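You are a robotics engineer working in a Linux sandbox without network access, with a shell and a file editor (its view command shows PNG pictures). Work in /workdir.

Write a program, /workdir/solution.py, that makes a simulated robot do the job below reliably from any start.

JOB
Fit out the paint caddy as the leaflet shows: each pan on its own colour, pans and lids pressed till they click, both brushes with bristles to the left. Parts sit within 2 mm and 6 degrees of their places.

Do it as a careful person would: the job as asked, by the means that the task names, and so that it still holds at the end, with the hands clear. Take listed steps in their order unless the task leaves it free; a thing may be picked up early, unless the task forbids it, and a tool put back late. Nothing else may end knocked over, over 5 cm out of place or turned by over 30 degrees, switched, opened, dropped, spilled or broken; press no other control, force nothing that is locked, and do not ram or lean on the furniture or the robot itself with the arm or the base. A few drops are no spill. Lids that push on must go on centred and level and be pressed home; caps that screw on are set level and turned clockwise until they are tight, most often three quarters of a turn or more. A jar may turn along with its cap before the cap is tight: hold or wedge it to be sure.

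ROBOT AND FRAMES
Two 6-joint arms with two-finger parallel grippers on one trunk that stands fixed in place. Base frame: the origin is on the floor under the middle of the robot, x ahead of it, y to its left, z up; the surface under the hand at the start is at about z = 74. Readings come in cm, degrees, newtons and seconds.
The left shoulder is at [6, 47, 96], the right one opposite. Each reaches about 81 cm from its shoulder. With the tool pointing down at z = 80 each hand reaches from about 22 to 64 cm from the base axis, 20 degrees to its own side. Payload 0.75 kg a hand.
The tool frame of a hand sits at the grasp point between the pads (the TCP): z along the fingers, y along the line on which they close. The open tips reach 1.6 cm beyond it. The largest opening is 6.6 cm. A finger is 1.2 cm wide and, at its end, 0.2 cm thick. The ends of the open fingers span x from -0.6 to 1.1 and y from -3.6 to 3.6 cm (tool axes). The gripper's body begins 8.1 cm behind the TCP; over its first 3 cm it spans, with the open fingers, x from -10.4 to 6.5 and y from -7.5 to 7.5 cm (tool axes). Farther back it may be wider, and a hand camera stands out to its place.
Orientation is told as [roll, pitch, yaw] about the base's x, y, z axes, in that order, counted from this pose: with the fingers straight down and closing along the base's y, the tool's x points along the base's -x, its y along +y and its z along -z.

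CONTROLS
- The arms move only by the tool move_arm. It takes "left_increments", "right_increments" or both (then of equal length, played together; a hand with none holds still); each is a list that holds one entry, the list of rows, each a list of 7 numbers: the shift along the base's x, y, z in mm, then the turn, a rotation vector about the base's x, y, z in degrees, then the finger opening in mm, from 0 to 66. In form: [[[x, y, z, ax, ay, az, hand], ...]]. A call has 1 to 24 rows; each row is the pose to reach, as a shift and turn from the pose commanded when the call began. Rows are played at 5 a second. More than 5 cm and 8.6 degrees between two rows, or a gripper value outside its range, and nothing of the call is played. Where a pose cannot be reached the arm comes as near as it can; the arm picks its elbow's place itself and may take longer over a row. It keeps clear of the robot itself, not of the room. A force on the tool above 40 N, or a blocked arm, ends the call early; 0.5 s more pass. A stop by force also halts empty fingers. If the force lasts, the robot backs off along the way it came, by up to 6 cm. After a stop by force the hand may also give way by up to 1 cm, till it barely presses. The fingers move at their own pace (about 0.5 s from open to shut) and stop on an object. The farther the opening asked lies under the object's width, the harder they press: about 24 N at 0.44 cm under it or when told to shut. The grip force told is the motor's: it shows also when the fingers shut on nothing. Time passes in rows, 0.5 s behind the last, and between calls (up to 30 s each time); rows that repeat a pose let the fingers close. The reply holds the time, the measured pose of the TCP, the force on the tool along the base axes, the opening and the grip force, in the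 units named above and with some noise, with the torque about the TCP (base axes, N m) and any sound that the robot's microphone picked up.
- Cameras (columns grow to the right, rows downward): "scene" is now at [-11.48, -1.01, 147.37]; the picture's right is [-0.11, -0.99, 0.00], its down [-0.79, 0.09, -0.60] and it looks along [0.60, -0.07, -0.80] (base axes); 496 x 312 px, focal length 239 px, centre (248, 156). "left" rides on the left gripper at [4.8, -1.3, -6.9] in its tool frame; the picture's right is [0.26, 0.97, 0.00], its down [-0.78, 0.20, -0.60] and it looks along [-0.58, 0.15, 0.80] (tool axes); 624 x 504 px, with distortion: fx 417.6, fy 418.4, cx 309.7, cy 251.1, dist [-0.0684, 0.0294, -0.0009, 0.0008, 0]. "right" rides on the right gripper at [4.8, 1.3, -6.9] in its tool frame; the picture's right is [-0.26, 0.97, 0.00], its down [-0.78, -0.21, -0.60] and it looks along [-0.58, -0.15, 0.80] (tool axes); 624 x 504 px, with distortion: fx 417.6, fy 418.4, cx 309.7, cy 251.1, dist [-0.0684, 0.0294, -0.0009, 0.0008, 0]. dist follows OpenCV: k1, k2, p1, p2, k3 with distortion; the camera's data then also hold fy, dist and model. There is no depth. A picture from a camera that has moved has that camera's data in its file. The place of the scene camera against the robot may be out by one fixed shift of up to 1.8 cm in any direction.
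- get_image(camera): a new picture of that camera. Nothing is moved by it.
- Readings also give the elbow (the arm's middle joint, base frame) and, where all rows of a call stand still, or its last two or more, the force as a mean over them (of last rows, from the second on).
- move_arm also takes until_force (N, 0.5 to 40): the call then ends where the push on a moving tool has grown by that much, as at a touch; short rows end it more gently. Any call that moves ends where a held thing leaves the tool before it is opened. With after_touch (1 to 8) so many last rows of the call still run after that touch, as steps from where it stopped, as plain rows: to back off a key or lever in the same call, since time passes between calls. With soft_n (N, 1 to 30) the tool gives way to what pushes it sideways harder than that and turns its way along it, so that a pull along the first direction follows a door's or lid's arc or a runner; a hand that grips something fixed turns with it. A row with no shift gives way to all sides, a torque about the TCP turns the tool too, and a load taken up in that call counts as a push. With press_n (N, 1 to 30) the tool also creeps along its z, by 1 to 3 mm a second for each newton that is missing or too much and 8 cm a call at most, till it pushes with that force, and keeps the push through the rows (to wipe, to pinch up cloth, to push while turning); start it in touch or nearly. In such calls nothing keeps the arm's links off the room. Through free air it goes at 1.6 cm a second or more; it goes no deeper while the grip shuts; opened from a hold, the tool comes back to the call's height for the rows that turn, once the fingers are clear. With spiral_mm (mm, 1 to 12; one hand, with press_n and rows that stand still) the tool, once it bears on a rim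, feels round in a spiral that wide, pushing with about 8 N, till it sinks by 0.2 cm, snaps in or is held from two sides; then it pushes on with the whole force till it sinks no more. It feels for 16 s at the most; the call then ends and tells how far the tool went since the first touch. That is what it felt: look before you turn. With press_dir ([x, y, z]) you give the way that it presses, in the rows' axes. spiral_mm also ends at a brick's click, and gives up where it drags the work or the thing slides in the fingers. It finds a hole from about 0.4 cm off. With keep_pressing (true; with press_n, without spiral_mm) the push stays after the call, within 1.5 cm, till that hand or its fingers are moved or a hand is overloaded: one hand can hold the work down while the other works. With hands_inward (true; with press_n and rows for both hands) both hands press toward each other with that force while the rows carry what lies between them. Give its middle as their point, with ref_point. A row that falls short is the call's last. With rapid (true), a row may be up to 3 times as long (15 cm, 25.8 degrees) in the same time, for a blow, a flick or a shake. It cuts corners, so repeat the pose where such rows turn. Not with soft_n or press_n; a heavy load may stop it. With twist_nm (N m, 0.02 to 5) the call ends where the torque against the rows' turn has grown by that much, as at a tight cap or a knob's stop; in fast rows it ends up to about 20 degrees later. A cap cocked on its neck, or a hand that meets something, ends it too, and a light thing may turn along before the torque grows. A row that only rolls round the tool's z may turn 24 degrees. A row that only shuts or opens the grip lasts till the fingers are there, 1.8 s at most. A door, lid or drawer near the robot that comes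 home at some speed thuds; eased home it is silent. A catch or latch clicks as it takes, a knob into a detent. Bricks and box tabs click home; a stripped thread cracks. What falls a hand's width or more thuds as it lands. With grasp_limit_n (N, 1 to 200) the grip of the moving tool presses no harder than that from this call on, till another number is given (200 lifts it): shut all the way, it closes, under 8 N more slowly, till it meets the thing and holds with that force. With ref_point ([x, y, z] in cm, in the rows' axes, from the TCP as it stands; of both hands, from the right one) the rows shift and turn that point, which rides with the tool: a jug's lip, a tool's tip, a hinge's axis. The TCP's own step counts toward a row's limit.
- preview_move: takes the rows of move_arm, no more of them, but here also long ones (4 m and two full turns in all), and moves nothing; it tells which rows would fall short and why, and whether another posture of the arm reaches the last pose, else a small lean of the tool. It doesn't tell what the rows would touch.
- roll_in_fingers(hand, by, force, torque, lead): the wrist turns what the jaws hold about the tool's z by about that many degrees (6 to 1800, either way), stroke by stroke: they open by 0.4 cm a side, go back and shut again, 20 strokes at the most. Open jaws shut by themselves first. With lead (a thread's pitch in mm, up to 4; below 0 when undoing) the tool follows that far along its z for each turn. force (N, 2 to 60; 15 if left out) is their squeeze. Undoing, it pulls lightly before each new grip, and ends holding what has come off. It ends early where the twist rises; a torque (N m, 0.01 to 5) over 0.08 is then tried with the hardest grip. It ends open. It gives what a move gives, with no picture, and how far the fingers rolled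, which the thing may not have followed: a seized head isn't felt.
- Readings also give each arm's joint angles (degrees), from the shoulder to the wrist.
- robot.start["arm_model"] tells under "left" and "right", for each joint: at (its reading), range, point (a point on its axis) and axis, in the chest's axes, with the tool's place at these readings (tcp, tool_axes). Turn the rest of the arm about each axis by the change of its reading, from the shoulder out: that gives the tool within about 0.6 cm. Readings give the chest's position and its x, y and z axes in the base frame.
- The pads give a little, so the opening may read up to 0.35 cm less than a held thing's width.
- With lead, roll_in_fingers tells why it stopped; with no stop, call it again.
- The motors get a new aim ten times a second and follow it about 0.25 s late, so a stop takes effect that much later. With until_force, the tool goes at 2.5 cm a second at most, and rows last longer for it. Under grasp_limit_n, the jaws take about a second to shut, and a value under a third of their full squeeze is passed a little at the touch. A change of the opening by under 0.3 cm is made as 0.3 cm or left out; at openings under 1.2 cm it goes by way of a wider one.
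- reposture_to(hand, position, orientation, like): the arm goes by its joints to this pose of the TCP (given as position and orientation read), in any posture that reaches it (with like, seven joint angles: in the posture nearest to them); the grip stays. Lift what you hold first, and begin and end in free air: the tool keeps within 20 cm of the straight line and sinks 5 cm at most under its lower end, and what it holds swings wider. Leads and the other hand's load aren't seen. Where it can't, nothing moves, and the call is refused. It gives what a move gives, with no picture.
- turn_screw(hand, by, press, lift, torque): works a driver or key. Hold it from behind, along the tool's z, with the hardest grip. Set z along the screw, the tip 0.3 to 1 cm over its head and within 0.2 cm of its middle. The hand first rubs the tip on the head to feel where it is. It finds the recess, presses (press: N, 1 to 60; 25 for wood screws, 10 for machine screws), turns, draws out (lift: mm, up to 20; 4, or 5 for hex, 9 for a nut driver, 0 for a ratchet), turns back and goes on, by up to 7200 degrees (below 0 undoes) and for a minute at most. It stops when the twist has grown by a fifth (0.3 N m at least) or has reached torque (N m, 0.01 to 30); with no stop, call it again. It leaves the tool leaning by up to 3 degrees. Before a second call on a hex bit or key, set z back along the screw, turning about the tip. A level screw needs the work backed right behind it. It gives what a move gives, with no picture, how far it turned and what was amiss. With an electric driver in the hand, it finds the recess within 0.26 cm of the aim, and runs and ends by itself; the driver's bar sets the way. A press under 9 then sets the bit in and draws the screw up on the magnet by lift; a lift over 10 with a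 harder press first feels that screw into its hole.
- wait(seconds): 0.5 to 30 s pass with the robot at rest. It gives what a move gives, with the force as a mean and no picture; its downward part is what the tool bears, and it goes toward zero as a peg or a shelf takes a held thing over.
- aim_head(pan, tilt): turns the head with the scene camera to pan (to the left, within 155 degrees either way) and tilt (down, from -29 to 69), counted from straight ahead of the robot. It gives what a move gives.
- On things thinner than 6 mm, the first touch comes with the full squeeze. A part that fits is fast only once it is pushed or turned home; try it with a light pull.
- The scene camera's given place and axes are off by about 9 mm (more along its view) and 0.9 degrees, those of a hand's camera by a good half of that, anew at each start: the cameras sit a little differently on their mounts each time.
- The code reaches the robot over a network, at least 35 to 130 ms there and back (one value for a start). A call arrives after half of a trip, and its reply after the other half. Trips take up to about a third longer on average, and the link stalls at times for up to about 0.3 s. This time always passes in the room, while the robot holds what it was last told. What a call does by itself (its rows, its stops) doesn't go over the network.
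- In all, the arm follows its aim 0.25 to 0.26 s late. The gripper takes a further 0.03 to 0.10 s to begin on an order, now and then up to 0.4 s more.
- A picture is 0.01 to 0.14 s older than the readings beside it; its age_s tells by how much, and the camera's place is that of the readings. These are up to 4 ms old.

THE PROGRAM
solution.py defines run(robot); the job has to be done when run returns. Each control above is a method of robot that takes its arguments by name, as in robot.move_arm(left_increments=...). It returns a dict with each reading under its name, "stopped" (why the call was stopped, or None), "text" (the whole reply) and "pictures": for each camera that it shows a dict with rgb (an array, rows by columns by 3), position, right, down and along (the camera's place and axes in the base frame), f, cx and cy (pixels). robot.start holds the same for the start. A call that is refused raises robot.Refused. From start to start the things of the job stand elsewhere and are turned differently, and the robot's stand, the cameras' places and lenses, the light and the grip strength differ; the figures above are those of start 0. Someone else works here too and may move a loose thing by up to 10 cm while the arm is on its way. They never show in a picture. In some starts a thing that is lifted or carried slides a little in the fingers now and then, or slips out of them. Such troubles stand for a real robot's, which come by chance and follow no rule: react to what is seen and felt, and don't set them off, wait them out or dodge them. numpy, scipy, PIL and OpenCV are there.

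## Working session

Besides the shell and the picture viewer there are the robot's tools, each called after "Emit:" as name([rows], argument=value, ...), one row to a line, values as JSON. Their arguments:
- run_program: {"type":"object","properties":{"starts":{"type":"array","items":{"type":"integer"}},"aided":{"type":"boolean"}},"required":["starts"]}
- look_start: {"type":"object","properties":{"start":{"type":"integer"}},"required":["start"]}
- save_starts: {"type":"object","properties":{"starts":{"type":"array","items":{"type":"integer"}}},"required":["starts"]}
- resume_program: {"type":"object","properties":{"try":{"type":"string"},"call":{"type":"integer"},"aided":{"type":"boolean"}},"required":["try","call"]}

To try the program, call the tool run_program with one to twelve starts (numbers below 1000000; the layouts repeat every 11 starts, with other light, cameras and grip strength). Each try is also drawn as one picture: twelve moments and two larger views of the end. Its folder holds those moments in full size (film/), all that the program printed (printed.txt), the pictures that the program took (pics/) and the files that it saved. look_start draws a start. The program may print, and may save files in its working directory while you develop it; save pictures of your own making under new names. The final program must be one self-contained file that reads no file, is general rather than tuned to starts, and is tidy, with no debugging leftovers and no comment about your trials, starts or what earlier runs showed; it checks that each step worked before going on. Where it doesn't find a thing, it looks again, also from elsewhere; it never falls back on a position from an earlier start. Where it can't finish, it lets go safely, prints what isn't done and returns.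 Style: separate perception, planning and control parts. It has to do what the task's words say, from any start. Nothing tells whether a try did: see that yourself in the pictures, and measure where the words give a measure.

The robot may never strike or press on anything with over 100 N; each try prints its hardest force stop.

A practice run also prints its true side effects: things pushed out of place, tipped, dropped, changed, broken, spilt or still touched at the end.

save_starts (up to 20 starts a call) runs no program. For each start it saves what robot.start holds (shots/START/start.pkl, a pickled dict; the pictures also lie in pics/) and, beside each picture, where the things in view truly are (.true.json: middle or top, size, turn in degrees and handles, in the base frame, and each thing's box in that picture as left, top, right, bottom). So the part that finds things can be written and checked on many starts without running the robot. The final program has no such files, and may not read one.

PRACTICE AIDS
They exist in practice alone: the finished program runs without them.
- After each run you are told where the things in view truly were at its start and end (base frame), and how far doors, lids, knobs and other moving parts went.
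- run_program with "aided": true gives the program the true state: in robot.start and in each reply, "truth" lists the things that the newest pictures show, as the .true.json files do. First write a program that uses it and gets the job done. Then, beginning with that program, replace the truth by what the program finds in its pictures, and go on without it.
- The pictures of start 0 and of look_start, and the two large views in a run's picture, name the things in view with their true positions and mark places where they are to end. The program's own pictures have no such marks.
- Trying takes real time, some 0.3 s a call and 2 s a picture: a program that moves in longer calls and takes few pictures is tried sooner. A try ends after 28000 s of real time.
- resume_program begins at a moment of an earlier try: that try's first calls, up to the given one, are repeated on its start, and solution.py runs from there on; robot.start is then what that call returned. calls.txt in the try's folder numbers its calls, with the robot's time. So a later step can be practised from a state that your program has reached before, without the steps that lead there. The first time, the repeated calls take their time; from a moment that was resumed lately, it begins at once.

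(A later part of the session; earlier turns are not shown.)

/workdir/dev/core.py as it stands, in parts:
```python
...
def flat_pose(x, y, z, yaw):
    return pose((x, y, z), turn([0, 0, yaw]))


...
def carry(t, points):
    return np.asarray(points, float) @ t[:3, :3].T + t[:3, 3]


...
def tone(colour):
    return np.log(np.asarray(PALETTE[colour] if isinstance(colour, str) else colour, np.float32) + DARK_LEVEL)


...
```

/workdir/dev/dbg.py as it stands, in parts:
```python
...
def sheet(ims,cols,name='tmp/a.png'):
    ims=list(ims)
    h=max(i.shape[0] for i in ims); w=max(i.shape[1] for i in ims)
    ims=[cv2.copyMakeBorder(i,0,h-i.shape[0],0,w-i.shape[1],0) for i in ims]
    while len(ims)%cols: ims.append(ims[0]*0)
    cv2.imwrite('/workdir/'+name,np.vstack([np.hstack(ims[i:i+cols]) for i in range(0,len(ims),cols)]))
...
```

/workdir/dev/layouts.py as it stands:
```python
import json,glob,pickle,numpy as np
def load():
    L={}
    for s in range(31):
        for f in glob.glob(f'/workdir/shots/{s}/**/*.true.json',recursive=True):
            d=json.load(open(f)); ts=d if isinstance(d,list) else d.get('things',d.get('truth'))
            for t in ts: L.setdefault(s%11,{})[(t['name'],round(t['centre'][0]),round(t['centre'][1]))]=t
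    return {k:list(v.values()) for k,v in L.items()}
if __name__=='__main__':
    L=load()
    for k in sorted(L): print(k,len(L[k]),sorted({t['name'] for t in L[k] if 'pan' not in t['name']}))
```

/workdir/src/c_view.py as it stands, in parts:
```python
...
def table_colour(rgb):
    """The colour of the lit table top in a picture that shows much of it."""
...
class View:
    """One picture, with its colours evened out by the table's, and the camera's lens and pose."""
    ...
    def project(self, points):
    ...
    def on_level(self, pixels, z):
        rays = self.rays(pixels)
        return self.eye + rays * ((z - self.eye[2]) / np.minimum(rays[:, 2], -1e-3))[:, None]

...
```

View /workdir/start0/pics/000_scene.png

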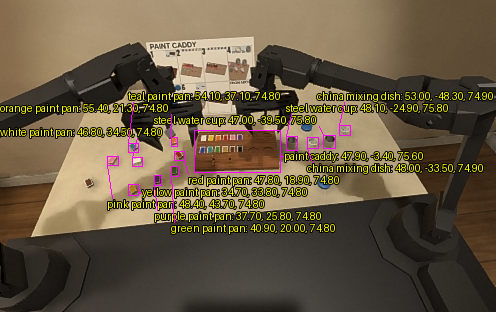

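```bash
cd /workdir && for r in 011 015 016; do echo "=== $r"; cat runs/${r}_start9/solution.py | cut -c1-260; echo; cut -c1-230 runs/${r}_start9/printed.txt | head -40; done
```

```text
=== 011
import sys; sys.path.insert(0,'/workdir/dev')
from xp import *
def run(robot):
    robot,(L,A)=resumed(robot,'009_start9')
    try:
        L.offsets,L.mount,C=pickle.load(open('/workdir/runs/009_start9/cal.pkl','rb'))
        S=C@flat_pose(*SLOTS['white'],-.5,0); G=hand_pose(S[:3,3]+[0.65,0.13,2.55],yaw_of(S)-180)
        L.move(shifted(G,[0,0,1.5]))
        for i in range(8): L.play(np.zeros((1,6))); show('zero',L,None,G)
        for i in range(3): L.play(np.zeros((10,6))); show('zero10',L,None,G)
        for i in range(3): L.take_reading(robot.wait(seconds=1)); show('wait',L,None,G)
        for off in ((0.25,0),(-0.25,0),(0,.25),(.2,-.2),(-.2,-.2)):
            T=shifted(G,[*off,0])
            L.move(shifted(T,[0,0,1.5])); L.move(shifted(T,[0,0,.7]),stride=.2); L.look(); L.play(np.zeros((1,6))); show(f'above {off}',L,'white',G)
            L.play(np.zeros((5,6)),press_n=4,spiral_mm=4); show('spiral',L,'white',G)
    finally: robot.save()

zero t 98.5 pose [-0.04 -0.38  1.56 -0.39 -0.4   0.2 ] F [-2.6, 4.3, -3.9] w 3.07 None [] 
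zero t 99.3 pose [-0.03 -0.39  1.58 -0.39 -0.4   0.2 ] F [-2.0, 2.9, -2.5] w 3.07 None [] 
zero t 100.2 pose [-0.01 -0.43  1.59 -0.39 -0.4   0.21] F [-1.5, 2.9, -3.1] w 3.07 None [] 
zero t 100.9 pose [-0.   -0.44  1.61 -0.49 -0.41  0.21] F [-2.2, 3.4, -2.3] w 3.07 None [] 
zero t 101.7 pose [-0.   -0.45  1.63 -0.49 -0.41  0.21] F [-2.1, 2.4, -2.8] w 3.07 None [] 
zero t 102.5 pose [ 0.02 -0.44  1.68 -0.49 -0.41  0.21] F [-1.1, 3.6, -2.2] w 3.07 None [] 
zero t 103.3 pose [ 0.02 -0.44  1.7  -0.49 -0.41  0.21] F [-1.8, 5.1, -2.2] w 3.07 None [] 
zero t 104.1 pose [ 0.03 -0.45  1.72 -0.48 -0.41  0.21] F [-2.7, 3.9, -1.8] w 3.07 None [] 
zero10 t 106.7 pose [ 0.03 -0.48  1.77 -0.58 -0.52  0.21] F [-1.5, 3.4, -2.8] w 3.07 None [] 
zero10 t 109.3 pose [ 0.05 -0.5   1.82 -0.58 -0.52  0.22] F [0.3, 2.1, -1.7] w 3.07 None [] 
zero10 t 111.9 pose [ 0.08 -0.52  1.84 -0.67 -0.53  0.22] F [-0.3, 1.5, -2.0] w 3.07 None [] 
wait t 113.5 pose [ 0.09 -0.53  1.86 -0.67 -0.53  0.22] F [-0.3, 0.7, -1.3] w 3.07 None [] 
wait t 115.1 pose [ 0.09 -0.54  1.88 -0.67 -0.53  0.22] F [-0.8, -0.2, -0.8] w 3.07 None [] 
wait t 116.7 pose [ 0.1  -0.55  1.91 -0.67 -0.53  0.23] F [-0.8, 0.2, -2.2] w 3.07 None [] 
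above (0.25, 0) t 119.6 pose [ 0.54 -0.42  1.04 -0.63 -0.82 -0.01] F [6.1, -11.1, -3.8] w 3.07 None [] [([30.7, -1.7, 77.1], 5.0, 1, [76.3, 77.9]), ([43.9, -6.1, 75.6], 5.0, 0, [74.0, 77.1])]
spiral t 138.2 pose [ 0.57 -1.02  0.52 -2.45 -2.05 -0.38] F [-2.3, 8.0, 7.7] w 3.07 None ['the left tool went since the first touch: [-0.24, -0.07, -0.03]'] [([30.7, -2.4, 76.6], 5.0, 2, [75.8, 77.4]), ([43.9, -6.1, 75.6], 5.0, 0,
above (-0.25, 0) t 141.2 pose [-0.75  0.05  0.39  0.56  0.4  -0.57] F [4.0, -8.6, -1.5] w 3.07 None [] [([29.3, -1.3, 76.6], 5.0, 3, [75.7, 77.4]), ([43.9, -6.1, 75.6], 5.0, 0, [74.0, 77.1])]
spiral t 158.8 pose [-1.04 -0.01  0.29 -0.62 -0.58 -2.51] F [-4.4, 6.6, 7.4] w 3.07 None ['the left tool went since the first touch: [-0.3, -0.05, -0.12]'] [([29.0, -1.3, 76.6], 2.0, 10, [75.6, 77.5]), ([43.8, -6.1, 75.6], 5.0, 0,
above (0, 0.25) t 161.6 pose [-0.09  0.57  0.33  1.06  0.26  0.22] F [-2.1, 7.5, 19.6] w 3.07 None [] [([29.9, -0.7, 76.7], 5.0, 11, [75.7, 77.7]), ([43.8, -6.1, 75.6], 5.0, 0, [74.0, 77.2])]
spiral t 178.3 pose [ 0.04  0.55  0.31  2.07  0.71 -0.46] F [-7.8, 13.8, 6.4] w 3.07 None ['the left tool went since the first touch: [0.14, -0.02, -0.02]'] [([30.1, -0.7, 76.7], 5.0, 12, [75.6, 77.7]), ([43.8, -6.1, 75.6], 5.0, 0
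above (0.2, -0.2) t 181.8 pose [ 0.18 -0.11  0.9   0.02 -0.45  0.17] F [5.6, -10.6, -4.8] w 3.07 None [] [([30.3, -1.4, 77.2], 5.0, 10, [76.3, 78.2]), ([43.8, -6.1, 75.6], 5.0, 0, [74.0, 77.1])]
spiral t 200.4 pose [ 0.03  0.14 -0.15 -0.15 -0.55 -0.8 ] F [-11.9, 19.4, 11.9] w 3.07 None ['the left tool went since the first touch: [-0.31, 0.7, -0.5]'] [([30.1, -1.1, 76.2], 4.0, 10, [75.3, 77.2]), ([43.7, -6.0, 75.6], 5.0, 0
above (-0.2, -0.2) t 203.5 pose [-0.04  0.17  0.46  0.88  0.13  0.05] F [-1.5, 1.9, -2.4] w 3.07 None [] [([30.0, -1.1, 76.8], 5.0, 11, [75.8, 77.8]), ([43.8, -6.0, 75.6], 5.0, 0, [74.0, 77.1])]
spiral t 213.9 pose [-0.01 -0.07 -0.13  0.87  0.32 -0.15] F [2.3, -4.6, 4.0] w 3.07 stopped in row 5 (left hand): it sank and bears again, or is held from two sides; the commanded pose is now the measured one ['the left tool went 
=== 015
import sys; sys.path.insert(0,'/workdir/dev')
from xp import *
def run(robot):
    o=robot.start
    robot,(L,A)=resumed(robot,'009_start9')
    try:
        L.offsets,L.mount,C=pickle.load(open('/workdir/runs/009_start9/cal.pkl','rb'))
        L.move(shifted(L.pose,[0,0,1])); L.look(); o=robot.log[-1][2]
        t=truth(o,'white')[0]; H=inverse(L.pose)@flat_pose(*t['centre'][:2],t['foot_top_z'][0],5); print(H)
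        rng=np.random.default_rng(0)
        for k in range(8):
            L.look(); c=truth(robot.log[-1][2],'caddy')[0]; C=tpose(c,75.8)
            s=np.array([(1,1),(-1,-1),(1,-1),(-1,1)][k%4]); err=rng.uniform(-1,1,3)*[.03,.03,.3]
            S=C@flat_pose(*(SLOTS['white']+err[:2]),0,err[2]); a=np.r_[s*PAN,0]
            def at(off,z,w=1): return S@pose(a+np.r_[s*off,z],turn([-2*s[1]*w,3*s[0]*w,0]))@pose(-a)@inverse(H)
            L.move(at(-.2,1.2)); L.move(at(-.2,.5),stride=.3); show(f'above {s}',L,'white',at(0,0))
            L.move(at(-.2,-.15),stride=.15); show('   down',L,'white',at(0,0))
            jsteps(L,[flex(L,[0,0,-2])*u for u in (.5,1)]); show('   load',L,'white',at(0,0))
            for i in range(5):
                e=gap(L.pose,at(.1,0))
                if e[2]>.25: break
                J=L.chain.motion(L.angles)[1][:2][:,[0,4]]; d=np.zeros(6); d[[0,4]]=np.linalg.solve(J,e[:2])
                for j in (0,4):
                    if L.lead[j]*np.sign(d[j])<PLAY[j]: d[j]+=np.sign(d[j])*PLAY[j]-L.lead[j]
                jsteps(L,[d*u for u in np.linspace(.2,1,5)]); show('   slide',L,'white',at(0,0))
            L.move(shifted(L.pose,[0,0,1.5]),stride=.4)
    finally: robot.save()

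[[ 1.   -0.    0.   -0.77]
 [-0.   -1.   -0.   -0.12]
 [ 0.    0.   -1.    2.39]
 [ 0.    0.    0.    1.  ]]
above [1 1] t 99.8 pose [-0.4  -0.17  0.57 -0.08  0.22 -0.32] F [0.0, -0.2, 3.0] w 3.07 None [] [([29.7, -1.5, 77.3], 5.0, 3, [76.4, 78.2]), ([43.9, -6.1, 75.6], 5.0, 0, [74.0, 77.1])]
   down t 101.6 pose [ 0.01 -0.38  0.06 -0.36 -0.39  0.38] F [-5.2, 7.6, 2.9] w 3.07 None [] [([30.2, -1.7, 76.8], 5.0, 3, [75.9, 77.6]), ([43.9, -6.1, 75.6], 5.0, 0, [74.0, 77.1])]
   load t 102.6 pose [ 0.03 -0.39 -0.14 -0.36 -0.49  0.37] F [-3.3, 5.7, 4.9] w 3.07 None [] [([30.2, -1.7, 76.6], 5.0, 3, [75.7, 77.4]), ([43.9, -6.1, 75.6], 5.0, 0, [74.0, 77.1])]
   slide t 104.2 pose [ 0.07 -0.04 -0.21  0.31 -0.03  0.53] F [0.3, -2.1, 2.2] w 3.07 None [] [([30.2, -1.4, 76.5], 6.0, 3, [75.7, 77.3]), ([43.9, -6.1, 75.6], 5.0, 0, [74.0, 77.1])]
   slide t 105.8 pose [-0.    0.07 -0.17  0.79  0.21  0.41] F [-1.5, 0.8, 2.5] w 3.07 None [] [([30.1, -1.2, 76.5], 5.0, 3, [75.7, 77.4]), ([43.9, -6.1, 75.6], 5.0, 0, [74.0, 77.1])]
   slide t 107.4 pose [ 0.01  0.03 -0.24  0.69  0.2   0.41] F [-6.1, 9.8, 2.7] w 3.07 None [] [([30.2, -1.3, 76.5], 5.0, 3, [75.6, 77.3]), ([43.9, -6.1, 75.6], 5.0, 0, [74.0, 77.1])]
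   slide t 109.0 pose [ 0.02  0.03 -0.26  0.69  0.2   0.51] F [3.2, -7.3, 2.8] w 3.07 None [] [([30.2, -1.3, 76.5], 6.0, 3, [75.6, 77.3]), ([43.9, -6.1, 75.6], 5.0, 0, [74.0, 77.1])]
above [-1 -1] t 113.0 pose [ 0.55  0.09  0.72 -0.3  -0.38  0.03] F [-5.1, 11.0, 2.7] w 3.07 None [] [([30.6, -1.2, 77.4], 6.0, 5, [76.5, 78.3]), ([43.9, -6.1, 75.6], 5.0, 0, [74.0, 77.1])]
   down t 115.0 pose [ 0.16  0.44 -0.11  0.13  0.19  0.11] F [-3.7, 8.0, 4.9] w 3.07 None [] [([30.2, -0.9, 76.6], 6.0, 4, [75.7, 77.5]), ([43.9, -6.1, 75.6], 5.0, 0, [74.0, 77.1])]
   load t 116.0 pose [ 0.16  0.44 -0.12  0.02  0.28  0.21] F [-2.0, 5.0, 8.1] w 3.07 None [] [([30.2, -0.9, 76.6], 6.0, 4, [75.7, 77.5]), ([43.9, -6.1, 75.6], 5.0, 0, [74.0, 77.2])]
   slide t 117.6 pose [ 0.16  0.43 -0.16 -0.17  0.16  0.19] F [2.3, 1.0, 15.2] w 3.07 None [] [([30.2, -0.9, 76.6], 6.0, 4, [75.7, 77.5]), ([43.9, -6.1, 75.6], 5.0, 0, [74.0, 77.2])]
   slide t 119.2 pose [-0.03 -0.03 -0.59 -0.94 -0.2  -0.36] F [-4.7, 10.9, 6.5] w 3.07 None [] [([30.0, -1.4, 76.2], 5.0, 2, [75.4, 77.0]), ([43.9, -6.1, 75.6], 5.0, 0, [74.0, 77.1])]
above [ 1 -1] t 123.3 pose [-0.57 -0.22  0.48 -0.32 -0.09 -0.48] F [-0.8, 3.8, 2.0] w 3.07 None [] [([29.5, -1.6, 77.2], 5.0, 4, [76.3, 78.1]), ([43.8, -6.1, 75.6], 5.0, 0, [74.0, 77.1])]
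   down t 125.1 pose [-0.45  0.35 -0.18  0.35  0.28 -0.26] F [0.4, -5.4, 8.3] w 3.07 None [] [([29.6, -1.0, 76.6], 5.0, 5, [75.7, 77.5]), ([43.8, -6.1, 75.6], 5.0, 0, [74.0, 77.2])]
   load t 126.1 pose [-0.44  0.35 -0.18  0.46  0.09 -0.07] F [-3.5, 4.6, 8.6] w 3.07 None [] [([29.6, -1.0, 76.6], 5.0, 5, [75.7, 77.5]), ([43.8, -6.1, 75.6], 5.0, 0, [74.0, 77.2])]
   slide t 127.7 pose [-0.33  0.26 -0.24 -0.13 -0.16  0.06] F [-1.6, -1.4, 16.6] w 3.1 None [] [([29.7, -1.0, 76.6], 6.0, 6, [75.6, 77.5]), ([43.8, -6.1, 75.6], 5.0, 0, [74.0, 77.2])]
   slide t 129.3 pose [ 0.13 -0.04 -0.65 -1.37 -0.77  0.21] F [-4.1, 4.4, 9.1] w 3.1 None [] [([30.1, -1.4, 76.3], 6.0, 9, [75.3, 77.2]), ([43.8, -6.1, 75.6], 5.0, 0, [74.0, 77.2])]
above [-1  1] t 133.0 pose [ 0.65 -0.14  0.78 -0.07 -0.55  0.14] F [-5.7, 10.6, 2.8] w 3.1 None [] [([30.6, -1.4, 77.7], 5.0, 3, [76.9, 78.5]), ([43.8, -6.1, 75.6], 5.0, 0, [74.0, 77.1])]
   down t 135.1 pose [-0.04 -0.1  -0.4  -0.06  0.38 -0.  ] F [1.3, -3.2, 6.2] w 3.1 None [] [([29.9, -1.4, 76.5], 5.0, 4, [75.7, 77.4]), ([43.8, -6.1, 75.6], 5.0, 0, [74.0, 77.2])]
   load t 136.1 pose [-0.03 -0.1  -0.4  -0.05  0.37 -0.1 ] F [1.5, -2.3, 9.8] w 3.1 None [] [([29.9, -1.4, 76.5], 5.0, 4, [75.7, 77.4]), ([43.8, -6.1, 75.6], 5.0, 0, [74.0, 77.2])]
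above [1 1] t 140.0 pose [-0.49 -0.36  0.5  -0.02  0.23 -0.24] F [-6.6, 10.9, 2.7] w 3.1 None [] [([29.5, -1.7, 77.4], 5.0, 10, [76.5, 78.4]), ([43.8, -6.1, 75.6], 5.0, 0, [74.0, 77.1])]
   down t 141.6 pose [-0.14  0.08 -0.17  0.31 -0.12 -0.1 ] F [-1.3, 0.0, 4.0] w 3.1 None [] [([29.9, -1.2, 76.7], 5.0, 10, [75.8, 77.7]), ([43.8, -6.1, 75.6], 5.0, 0, [74.0, 77.1])]
   load t 142.6 pose [-0.13  0.09 -0.2   0.41 -0.11 -0.01] F [1.7, -2.6, 10.3] w 3.1 None [] [([29.9, -1.2, 76.7], 5.0, 10, [75.8, 77.6]), ([43.8, -6.1, 75.6], 5.0, 0, [74.0, 77.2])]
   slide t 144.2 pose [-0.12  0.08 -0.2   0.4  -0.11  0.09] F [-5.4, 8.8, 10.6] w 3.1 None [] [([29.9, -1.2, 76.7], 5.0, 10, [75.8, 77.6]), ([43.8, -6.1, 75.6], 5.0, 0, [74.0, 77.2])]
   slide t 145.8 pose [-0.08  0.01 -0.37  0.3  -0.02  0.1 ] F [-3.6, 4.1, 6.0] w 3.1 None [] [([29.9, -1.3, 76.5], 5.0, 10, [75.6, 77.5]), ([43.8, -6.1, 75.6], 5.0, 0, [74.0, 77.2])]
above [-1 -1] t 149.5 pose [ 0.5   0.06  0.71 -0.21 -0.37  0.16] F [-6.3, 11.9, 2.0] w 3.1 None [] [([30.4, -1.3, 77.6], 6.0, 5, [76.7, 78.6]), ([43.8, -6.1, 75.6], 5.0, 0, [74.0, 77.1])]
   down t 151.5 pose [ 0.04  0.42 -0.3   0.14  0.19 -0.18] F [0.4, 1.4, 2.8] w 3.1 None [] [([29.9, -0.9, 76.6], 5.0, 6, [75.7, 77.6]), ([43.8, -6.1, 75.6], 5.0, 0, [74.0, 77.1])]
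   load t 152.5 pose [ 0.05  0.46 -0.39 -0.06  0.17 -0.2 ] F [3.8, -8.7, 10.8] w 3.1 None [] [([29.9, -0.9, 76.6], 5.0, 5, [75.6, 77.5]), ([43.8, -6.1, 75.6], 5.0, 0, [74.0, 77.2])]
above [ 1 -1] t 156.3 pose [-0.26 -0.08  0.6  -0.18 -0.29 -0.47] F [-6.4, 12.6, 2.0] w 3.1 None [] [([29.7, -1.4, 77.5], 5.0, 10, [76.5, 78.6]), ([43.8, -6.1, 75.6], 5.0, 0, [74.0, 77.1])]
   down t 158.1 pose [-0.39  0.44 -0.32  0.45  0.48 -0.06] F [0.5, -1.9, 4.3] w 3.1 None [] [([29.6, -0.9, 76.6], 5.0, 11, [75.6, 77.7]), ([43.8, -6.1, 75.6], 5.0, 0, [74.0, 77.1])]
   load t 159.1 pose [-0.38  0.44 -0.31  0.34  0.38  0.24] F [1.7, -5.1, 10.4] w 3.1 None [] [([29.6, -0.9, 76.6], 6.0, 11, [75.6, 77.7]), ([43.8, -6.1, 75.6], 5.0, 0, [74.0, 77.2])]
above [-1  1] t 162.8 pose [ 0.22  0.08  0.38  0.17 -0.1   0.04] F [-4.3, 7.5, 1.7] w 3.1 None [] [([30.1, -1.2, 77.3], 5.0, 4, [76.5, 78.2]), ([43.8, -6.1, 75.6], 5.0, 0, [74.0, 77.1])]
   down t 164.2 pose [ 0.45 -0.54  0.29 -0.8  -0.4   0.01] F [-4.0, 7.6, 2.9] w 3.1 None [] [([30.3, -1.9, 77.2], 5.0, 4, [76.4, 78.1]), ([43.8, -6.1, 75.6], 5.0, 0, [74.0, 77.1])]
   load t 165.2 pose [ 0.3  -0.51 -0.17 -0.64  0.11 -0.19] F [-2.7, 4.9, 2.7] w 3.1 None [] [([30.2, -1.8, 76.8], 5.0, 4, [75.9, 77.7]), ([43.8, -6.1, 75.6], 5.0, 0, [74.0, 77.1])]
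   slide t 166.9 pose [-0.23  0.14 -0.34  1.48  0.91 -0.  ] F [-3.9, 7.9, 2.3] w 3.1 None [] [([29.6, -1.1, 76.6], 5.0, 5, [75.7, 77.5]), ([43.8, -6.1, 75.6], 5.0, 0, [74.0, 77.1])]
=== 016
import sys; sys.path.insert(0,'/workdir/dev')
from xp import *
def run(robot):
    robot=Log(robot); L=Arm(robot,'left')
    try:
        L.move(hand_pose((34,8,82),-90)); 
        q0=L.read_angles+L.lead; prev=q0.copy(); rng=np.random.default_rng(0)
        amp=np.array([.4,1.5,1.1,.6,.6,.6]); st=np.array([.05,.15,.12,.08,.08,.08]); d=np.ones(6); x=np.zeros(6)
        rec=[]
        for mode in range(4):
            for k in range(70):
                s=st*(1 if mode%2==0 else 2.5)
                x=x+d*s; d=np.where(np.abs(x)>amp,-np.sign(x),d)
                n=1 if mode<2 else 4
                q=q0+x
                L.play([gap(L.chain.forward(prev),L.chain.forward(prev+(q-prev)*u)) for u in np.arange(1,n+1)/n]); prev=q
                rec.append((mode,q.copy(),L.reply))
        pickle.dump(rec,open('rec.pkl','wb'))
    finally: robot.save()
```

```bash
cd /workdir && ls runs/011_start9/pics | head -20; ls runs/015_start9/pics | head; python3 -c "
import cv2,glob,numpy as np
f=sorted(glob.glob('runs/011_start9/pics/*left.png')); print(f)
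a=[cv2.imread(x) for x in (f[1],f[-1])]
cv2.imwrite('tmp/a.png',np.hstack(a))"
```

```text
111_left.json
111_left.png
117_left.json
117_left.png
123_left.json
123_left.png
129_left.json
129_left.png
135_left.json
135_left.png
092_left.json
092_left.png
093_left.json
093_left.png
105_left.json
105_left.png
114_left.json
114_left.png
124_left.json
124_left.png
['runs/011_start9/pics/111_left.png', 'runs/011_start9/pics/117_left.png', 'runs/011_start9/pics/123_left.png', 'runs/011_start9/pics/129_left.png', 'runs/011_start9/pics/135_left.png']
```

View /workdir/tmp/a.png

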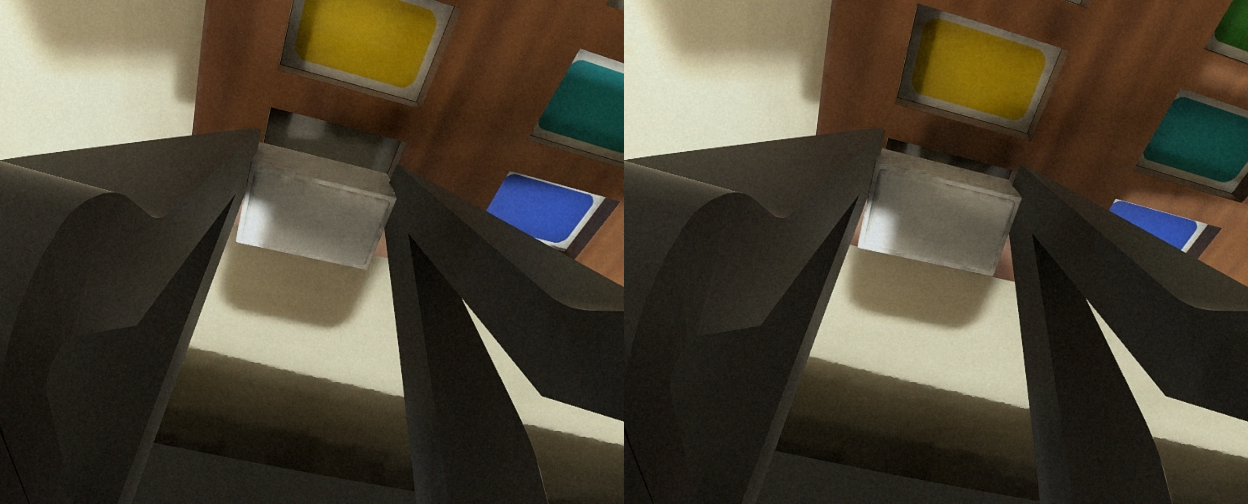

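```bash
cd /workdir && python3 dev/layouts.py; python3 - <<'E'
import sys; sys.path.insert(0,'dev')
import layouts
L=layouts.load()
for k in sorted(L):
    for t in L[k]:
        if not any(w in t['name'] for w in('pan','cup','dish','lid','caddy')): print(k,{a:b for a,b in t.items() if a!='box'})
E
ls runs/018_start23/film; cat runs/018_start23/printed.txt | cut -c1-300 | head
```

```text
0 16 ['china mixing dish', 'paint caddy', 'pocket brush', 'steel water cup']
1 17 ['china mixing dish', 'paint caddy', 'pocket brush', 'steel water cup']
2 16 ['china mixing dish', 'paint caddy', 'pocket brush', 'steel water cup']
3 16 ['china mixing dish', 'paint caddy', 'pocket brush', 'steel water cup']
4 16 ['china mixing dish', 'paint caddy', 'pocket brush', 'steel water cup']
5 17 ['china mixing dish', 'paint caddy', 'pocket brush', 'steel water cup']
6 17 ['china mixing dish', 'paint caddy', 'pocket brush', 'steel water cup']
7 16 ['china mixing dish', 'paint caddy', 'pocket brush', 'steel water cup']
8 17 ['china mixing dish', 'paint caddy', 'pocket brush', 'steel water cup']
9 16 ['china mixing dish', 'paint caddy', 'pocket brush', 'steel water cup']
10 16 ['china mixing dish', 'paint caddy', 'pocket brush', 'steel water cup']
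0 {'name': 'pocket brush', 'centre': [70.1, -23.8, 76.0], 'size': [1.2, 1.2, 15.0], 'yaw': -178.0, 'tilt': 90, 'foot_top_z': [75.4, 76.6]}
0 {'name': 'pocket brush', 'centre': [74.5, -23.5, 76.0], 'size': [1.2, 1.2, 15.0], 'yaw': -178.0, 'tilt': 90, 'foot_top_z': [75.4, 76.6]}
1 {'name': 'pocket brush', 'centre': [66.8, -31.8, 76.0], 'size': [1.2, 1.2, 15.0], 'yaw': -158.0, 'tilt': 90, 'foot_top_z': [75.4, 76.6]}
1 {'name': 'pocket brush', 'centre': [70.9, -30.0, 76.0], 'size': [1.2, 1.2, 15.0], 'yaw': -158.0, 'tilt': 90, 'foot_top_z': [75.4, 76.6]}
2 {'name': 'pocket brush', 'centre': [63.7, -23.0, 76.0], 'size': [1.2, 1.2, 15.0], 'yaw': -168.0, 'tilt': 90, 'foot_top_z': [75.4, 76.6]}
2 {'name': 'pocket brush', 'centre': [68.0, -22.0, 76.0], 'size': [1.2, 1.2, 15.0], 'yaw': -168.0, 'tilt': 90, 'foot_top_z': [75.4, 76.6]}
3 {'name': 'pocket brush', 'centre': [67.6, -14.2, 76.0], 'size': [1.2, 1.2, 15.0], 'yaw': 149.0, 'tilt': 90, 'foot_top_z': [75.4, 76.6]}
3 {'name': 'pocket brush', 'centre': [71.4, -16.4, 76.0], 'size': [1.2, 1.2, 15.0], 'yaw': 149.0, 'tilt': 90, 'foot_top_z': [75.4, 76.6]}
4 {'name': 'pocket brush', 'centre': [67.5, -19.3, 76.0], 'size': [1.2, 1.2, 15.0], 'yaw': 174.0, 'tilt': 90, 'foot_top_z': [75.4, 76.6]}
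4 {'name': 'pocket brush', 'centre': [71.9, -19.7, 76.0], 'size': [1.2, 1.2, 15.0], 'yaw': 174.0, 'tilt': 90, 'foot_top_z': [75.4, 76.6]}
5 {'name': 'pocket brush', 'centre': [66.4, -34.7, 76.0], 'size': [1.2, 1.2, 15.0], 'yaw': -176.0, 'tilt': 90, 'foot_top_z': [75.4, 76.6]}
5 {'name': 'pocket brush', 'centre': [70.7, -34.3, 76.0], 'size': [1.2, 1.2, 15.0], 'yaw': -176.0, 'tilt': 90, 'foot_top_z': [75.4, 76.6]}
6 {'name': 'pocket brush', 'centre': [72.0, -26.4, 76.0], 'size': [1.2, 1.2, 15.0], 'yaw': 177.0, 'tilt': 90, 'foot_top_z': [75.4, 76.6]}
6 {'name': 'pocket brush', 'centre': [76.4, -26.5, 76.0], 'size': [1.2, 1.2, 15.0], 'yaw': 177.0, 'tilt': 90, 'foot_top_z': [75.4, 76.6]}
7 {'name': 'pocket brush', 'centre': [61.1, -37.0, 76.0], 'size': [1.2, 1.2, 15.0], 'yaw': 176.0, 'tilt': 90, 'foot_top_z': [75.4, 76.6]}
7 {'name': 'pocket brush', 'centre': [65.5, -37.2, 76.0], 'size': [1.2, 1.2, 15.0], 'yaw': 176.0, 'tilt': 90, 'foot_top_z': [75.4, 76.6]}
8 {'name': 'pocket brush', 'centre': [70.1, -30.9, 76.0], 'size': [1.2, 1.2, 15.0], 'yaw': -178.0, 'tilt': 90, 'foot_top_z': [75.4, 76.6]}
8 {'name': 'pocket brush', 'centre': [74.5, -30.7, 76.0], 'size': [1.2, 1.2, 15.0], 'yaw': -178.0, 'tilt': 90, 'foot_top_z': [75.4, 76.6]}
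9 {'name': 'pocket brush', 'centre': [64.4, -33.0, 76.0], 'size': [1.2, 1.2, 15.0], 'yaw': 156.0, 'tilt': 90, 'foot_top_z': [75.4, 76.6]}
9 {'name': 'pocket brush', 'centre': [68.5, -34.7, 76.0], 'size': [1.2, 1.2, 15.0], 'yaw': 156.0, 'tilt': 90, 'foot_top_z': [75.4, 76.6]}
10 {'name': 'pocket brush', 'centre': [61.0, -35.0, 76.0], 'size': [1.2, 1.2, 15.0], 'yaw': -172.0, 'tilt': 90, 'foot_top_z': [75.4, 76.6]}
10 {'name': 'pocket brush', 'centre': [65.3, -34.3, 76.0], 'size': [1.2, 1.2, 15.0], 'yaw': -172.0, 'tilt': 90, 'foot_top_z': [75.4, 76.6]}
00_0s.png
01_8s.png
02_23s.png
03_40s.png
04_51s.png
05_65s.png
06_87s.png
07_99s.png
08_114s.png
09_131s.png
10_147s.png
11_157s.png
left 7 [0.07 0.7 ]; right 6 [0.07 0.08]; 
```

View /workdir/runs/018_start23/film.png

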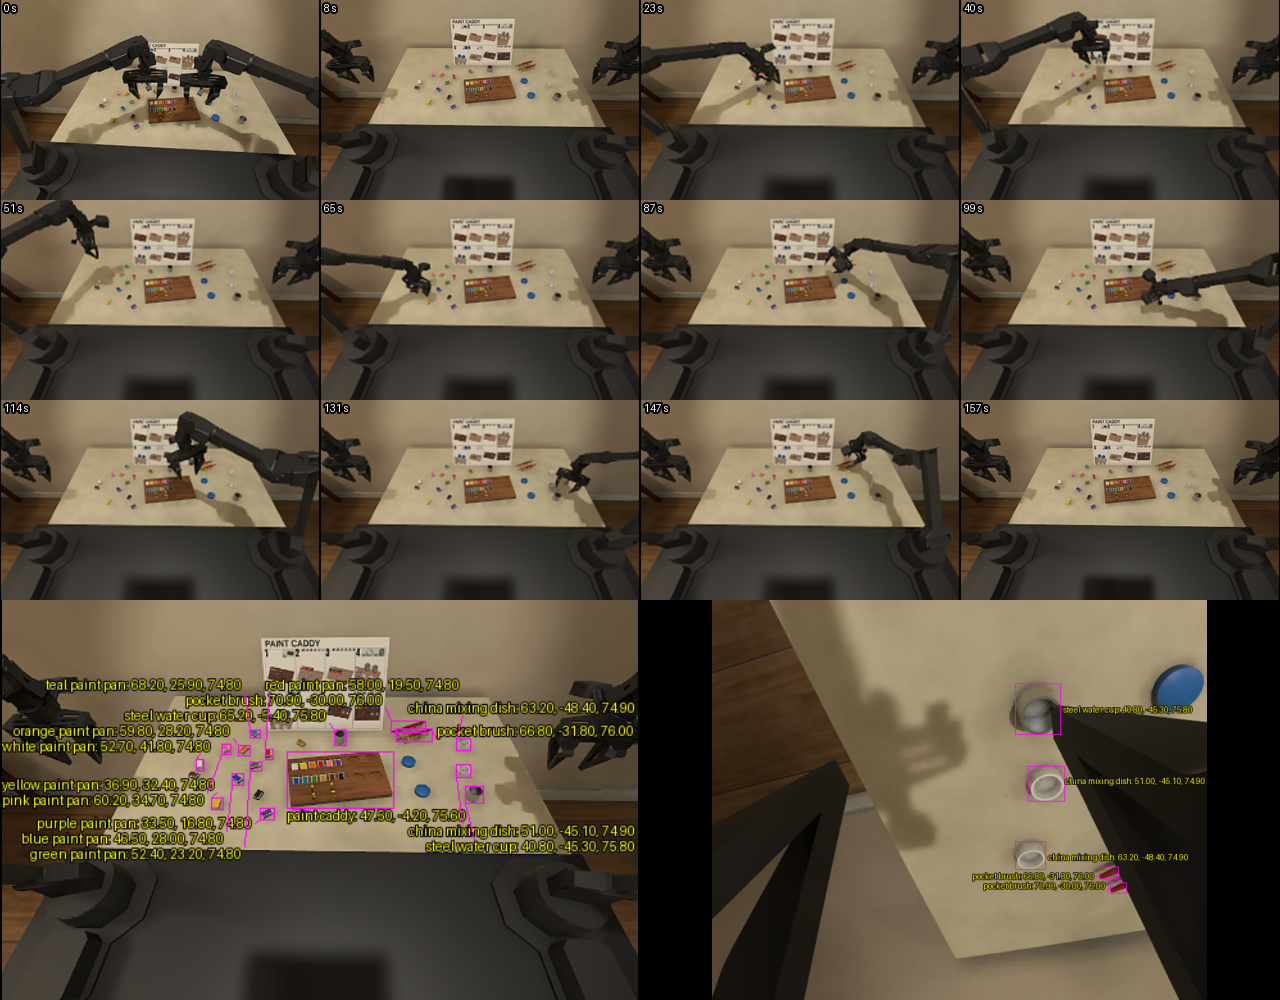

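```bash
cd /workdir && python3 -c "
import cv2,glob,numpy as np,sys
sys.path.insert(0,'dev')
from dbg import sheet
ims=[]
for s in [22,23,13,25,15,16,17,18,19,20,21]:
    f=sorted(glob.glob(f'runs/018_start{s}/pics/*scene.png'))[-1]
    im=cv2.imread(f)[10:170,130:370]; ims.append(cv2.resize(im,None,fx=2,fy=2,interpolation=cv2.INTER_CUBIC))
print(f); sheet(ims,4)"
```

```text
runs/018_start21/pics/005_scene.png
```

View /workdir/tmp/a.png

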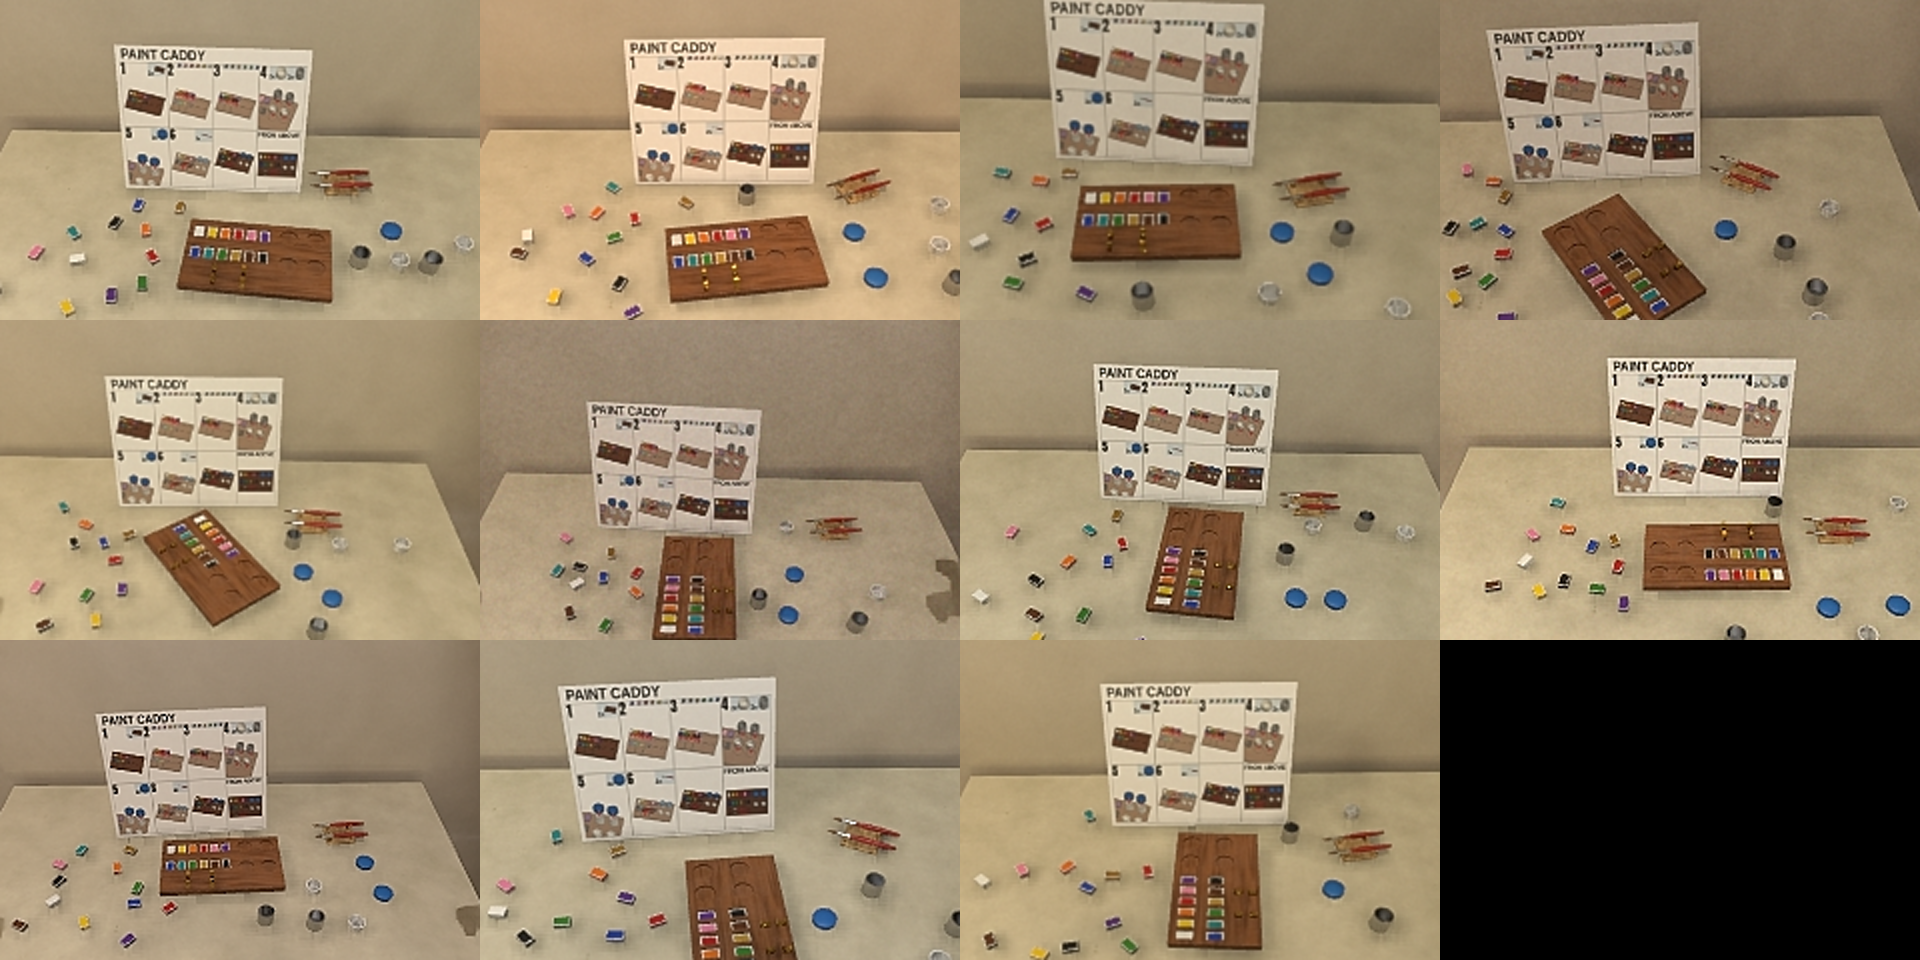

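```bash
cd /workdir && cat > tmp/leaf.py <<'E'
import sys; sys.path.insert(0,'dev')
from rec import *
from dbg import sheet
ims=[]
for s in [22,23,13,25,15,16,17,18,19,20,21]:
    f=sorted(glob.glob(f'runs/018_start{s}/pics/*scene.png'))[-1]
    p=json.load(open(f[:-3]+'json')); p['rgb']=cv2.imread(f)[:,:,::-1]
    v=View(p,table_colour(p['rgb']))
    t=np.log(v.smooth+15)-tone('table'); m=((t[...,2]-t[...,0]>0.04)&(t[...,2]>0.05)).astype(np.uint8)
    m=cv2.morphologyEx(m,cv2.MORPH_CLOSE,np.ones((3,3)))
    n,l,st,_=cv2.connectedComponentsWithStats(m); k=1+st[1:,4].argmax()
    h=cv2.convexHull(np.argwhere(l==k)[:,::-1].astype(np.int32))[:,0].astype(float)
    q=np.array([h[(h@d).argmax()] for d in ((-1,1),(1,1),(1,-1),(-1,-1))])
    foot=v.on_level(q[:2],74); mid=foot.mean(0); w=np.linalg.norm(foot[0]-foot[1]); yaw=np.degrees(np.arctan2(*(foot[0]-foot[1])[1::-1]))-90
    def miss(x):
        T=flat_pose(x[0],x[1],74,x[2]); W,H,a=x[3],x[4],np.radians(x[5])
        return (v.project(carry(T,[(0,W/2,0),(0,-W/2,0),(H*np.sin(a),-W/2,H*np.cos(a)),(H*np.sin(a),W/2,H*np.cos(a))]))-q).ravel()
    r=least_squares(miss,[*mid[:2],yaw,w,30,15]); print(s%11,r.x,np.abs(r.fun).max(), np.median(v.smooth[l==k],axis=0))
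    im=p['rgb'][:,:,::-1].copy(); im[l==k]=(0,255,0); ims.append(im[:200,100:400])
sheet(ims,4)
E
python3 tmp/leaf.py
```

```text
0 [70.49  5.42 -2.61 42.84 30.3  29.46] 0.4111045101062274 [212.65 223.28 247.54]
1 [70.93 -2.27  1.51 42.   30.68 30.6 ] 0.41194985915444704 [211.45 221.85 245.96]
2 [72.58  8.76 -2.87 40.59 29.35 27.3 ] 0.14166517634787112 [201.33 208.31 234.7 ]
3 [71.78 15.36  3.92 41.69 29.83 28.38] 0.1864875898941989 [201.62 206.94 233.95]
4 [74.19 10.08  0.08 42.2  29.93 32.76] 0.14666487650271165 [208.31 217.98 241.15]
5 [67.63 11.75 -3.38 43.14 30.86 31.23] 0.7191232707157269 [213.66 223.57 246.12]
6 [73.37  3.27 -2.68 40.73 29.55 28.54] 0.20053138737345932 [209.68 218.6  244.21]
7 [74.86 -5.59 -0.07 41.48 29.51 29.34] 0.018270468951158136 [212.81 224.34 254.27]
8 [74.33 12.05  5.75 42.36 30.15 29.92] 0.05973755067249442 [208.35 216.73 236.51]
9 [65.35  7.68  5.45 41.51 29.27 32.22] 0.28015599408254843 [202.2  210.21 232.68]
10 [71.57 -1.05  2.12 41.92 29.66 33.09] 0.4167928933854057 [208.98 216.52 245.21]
```

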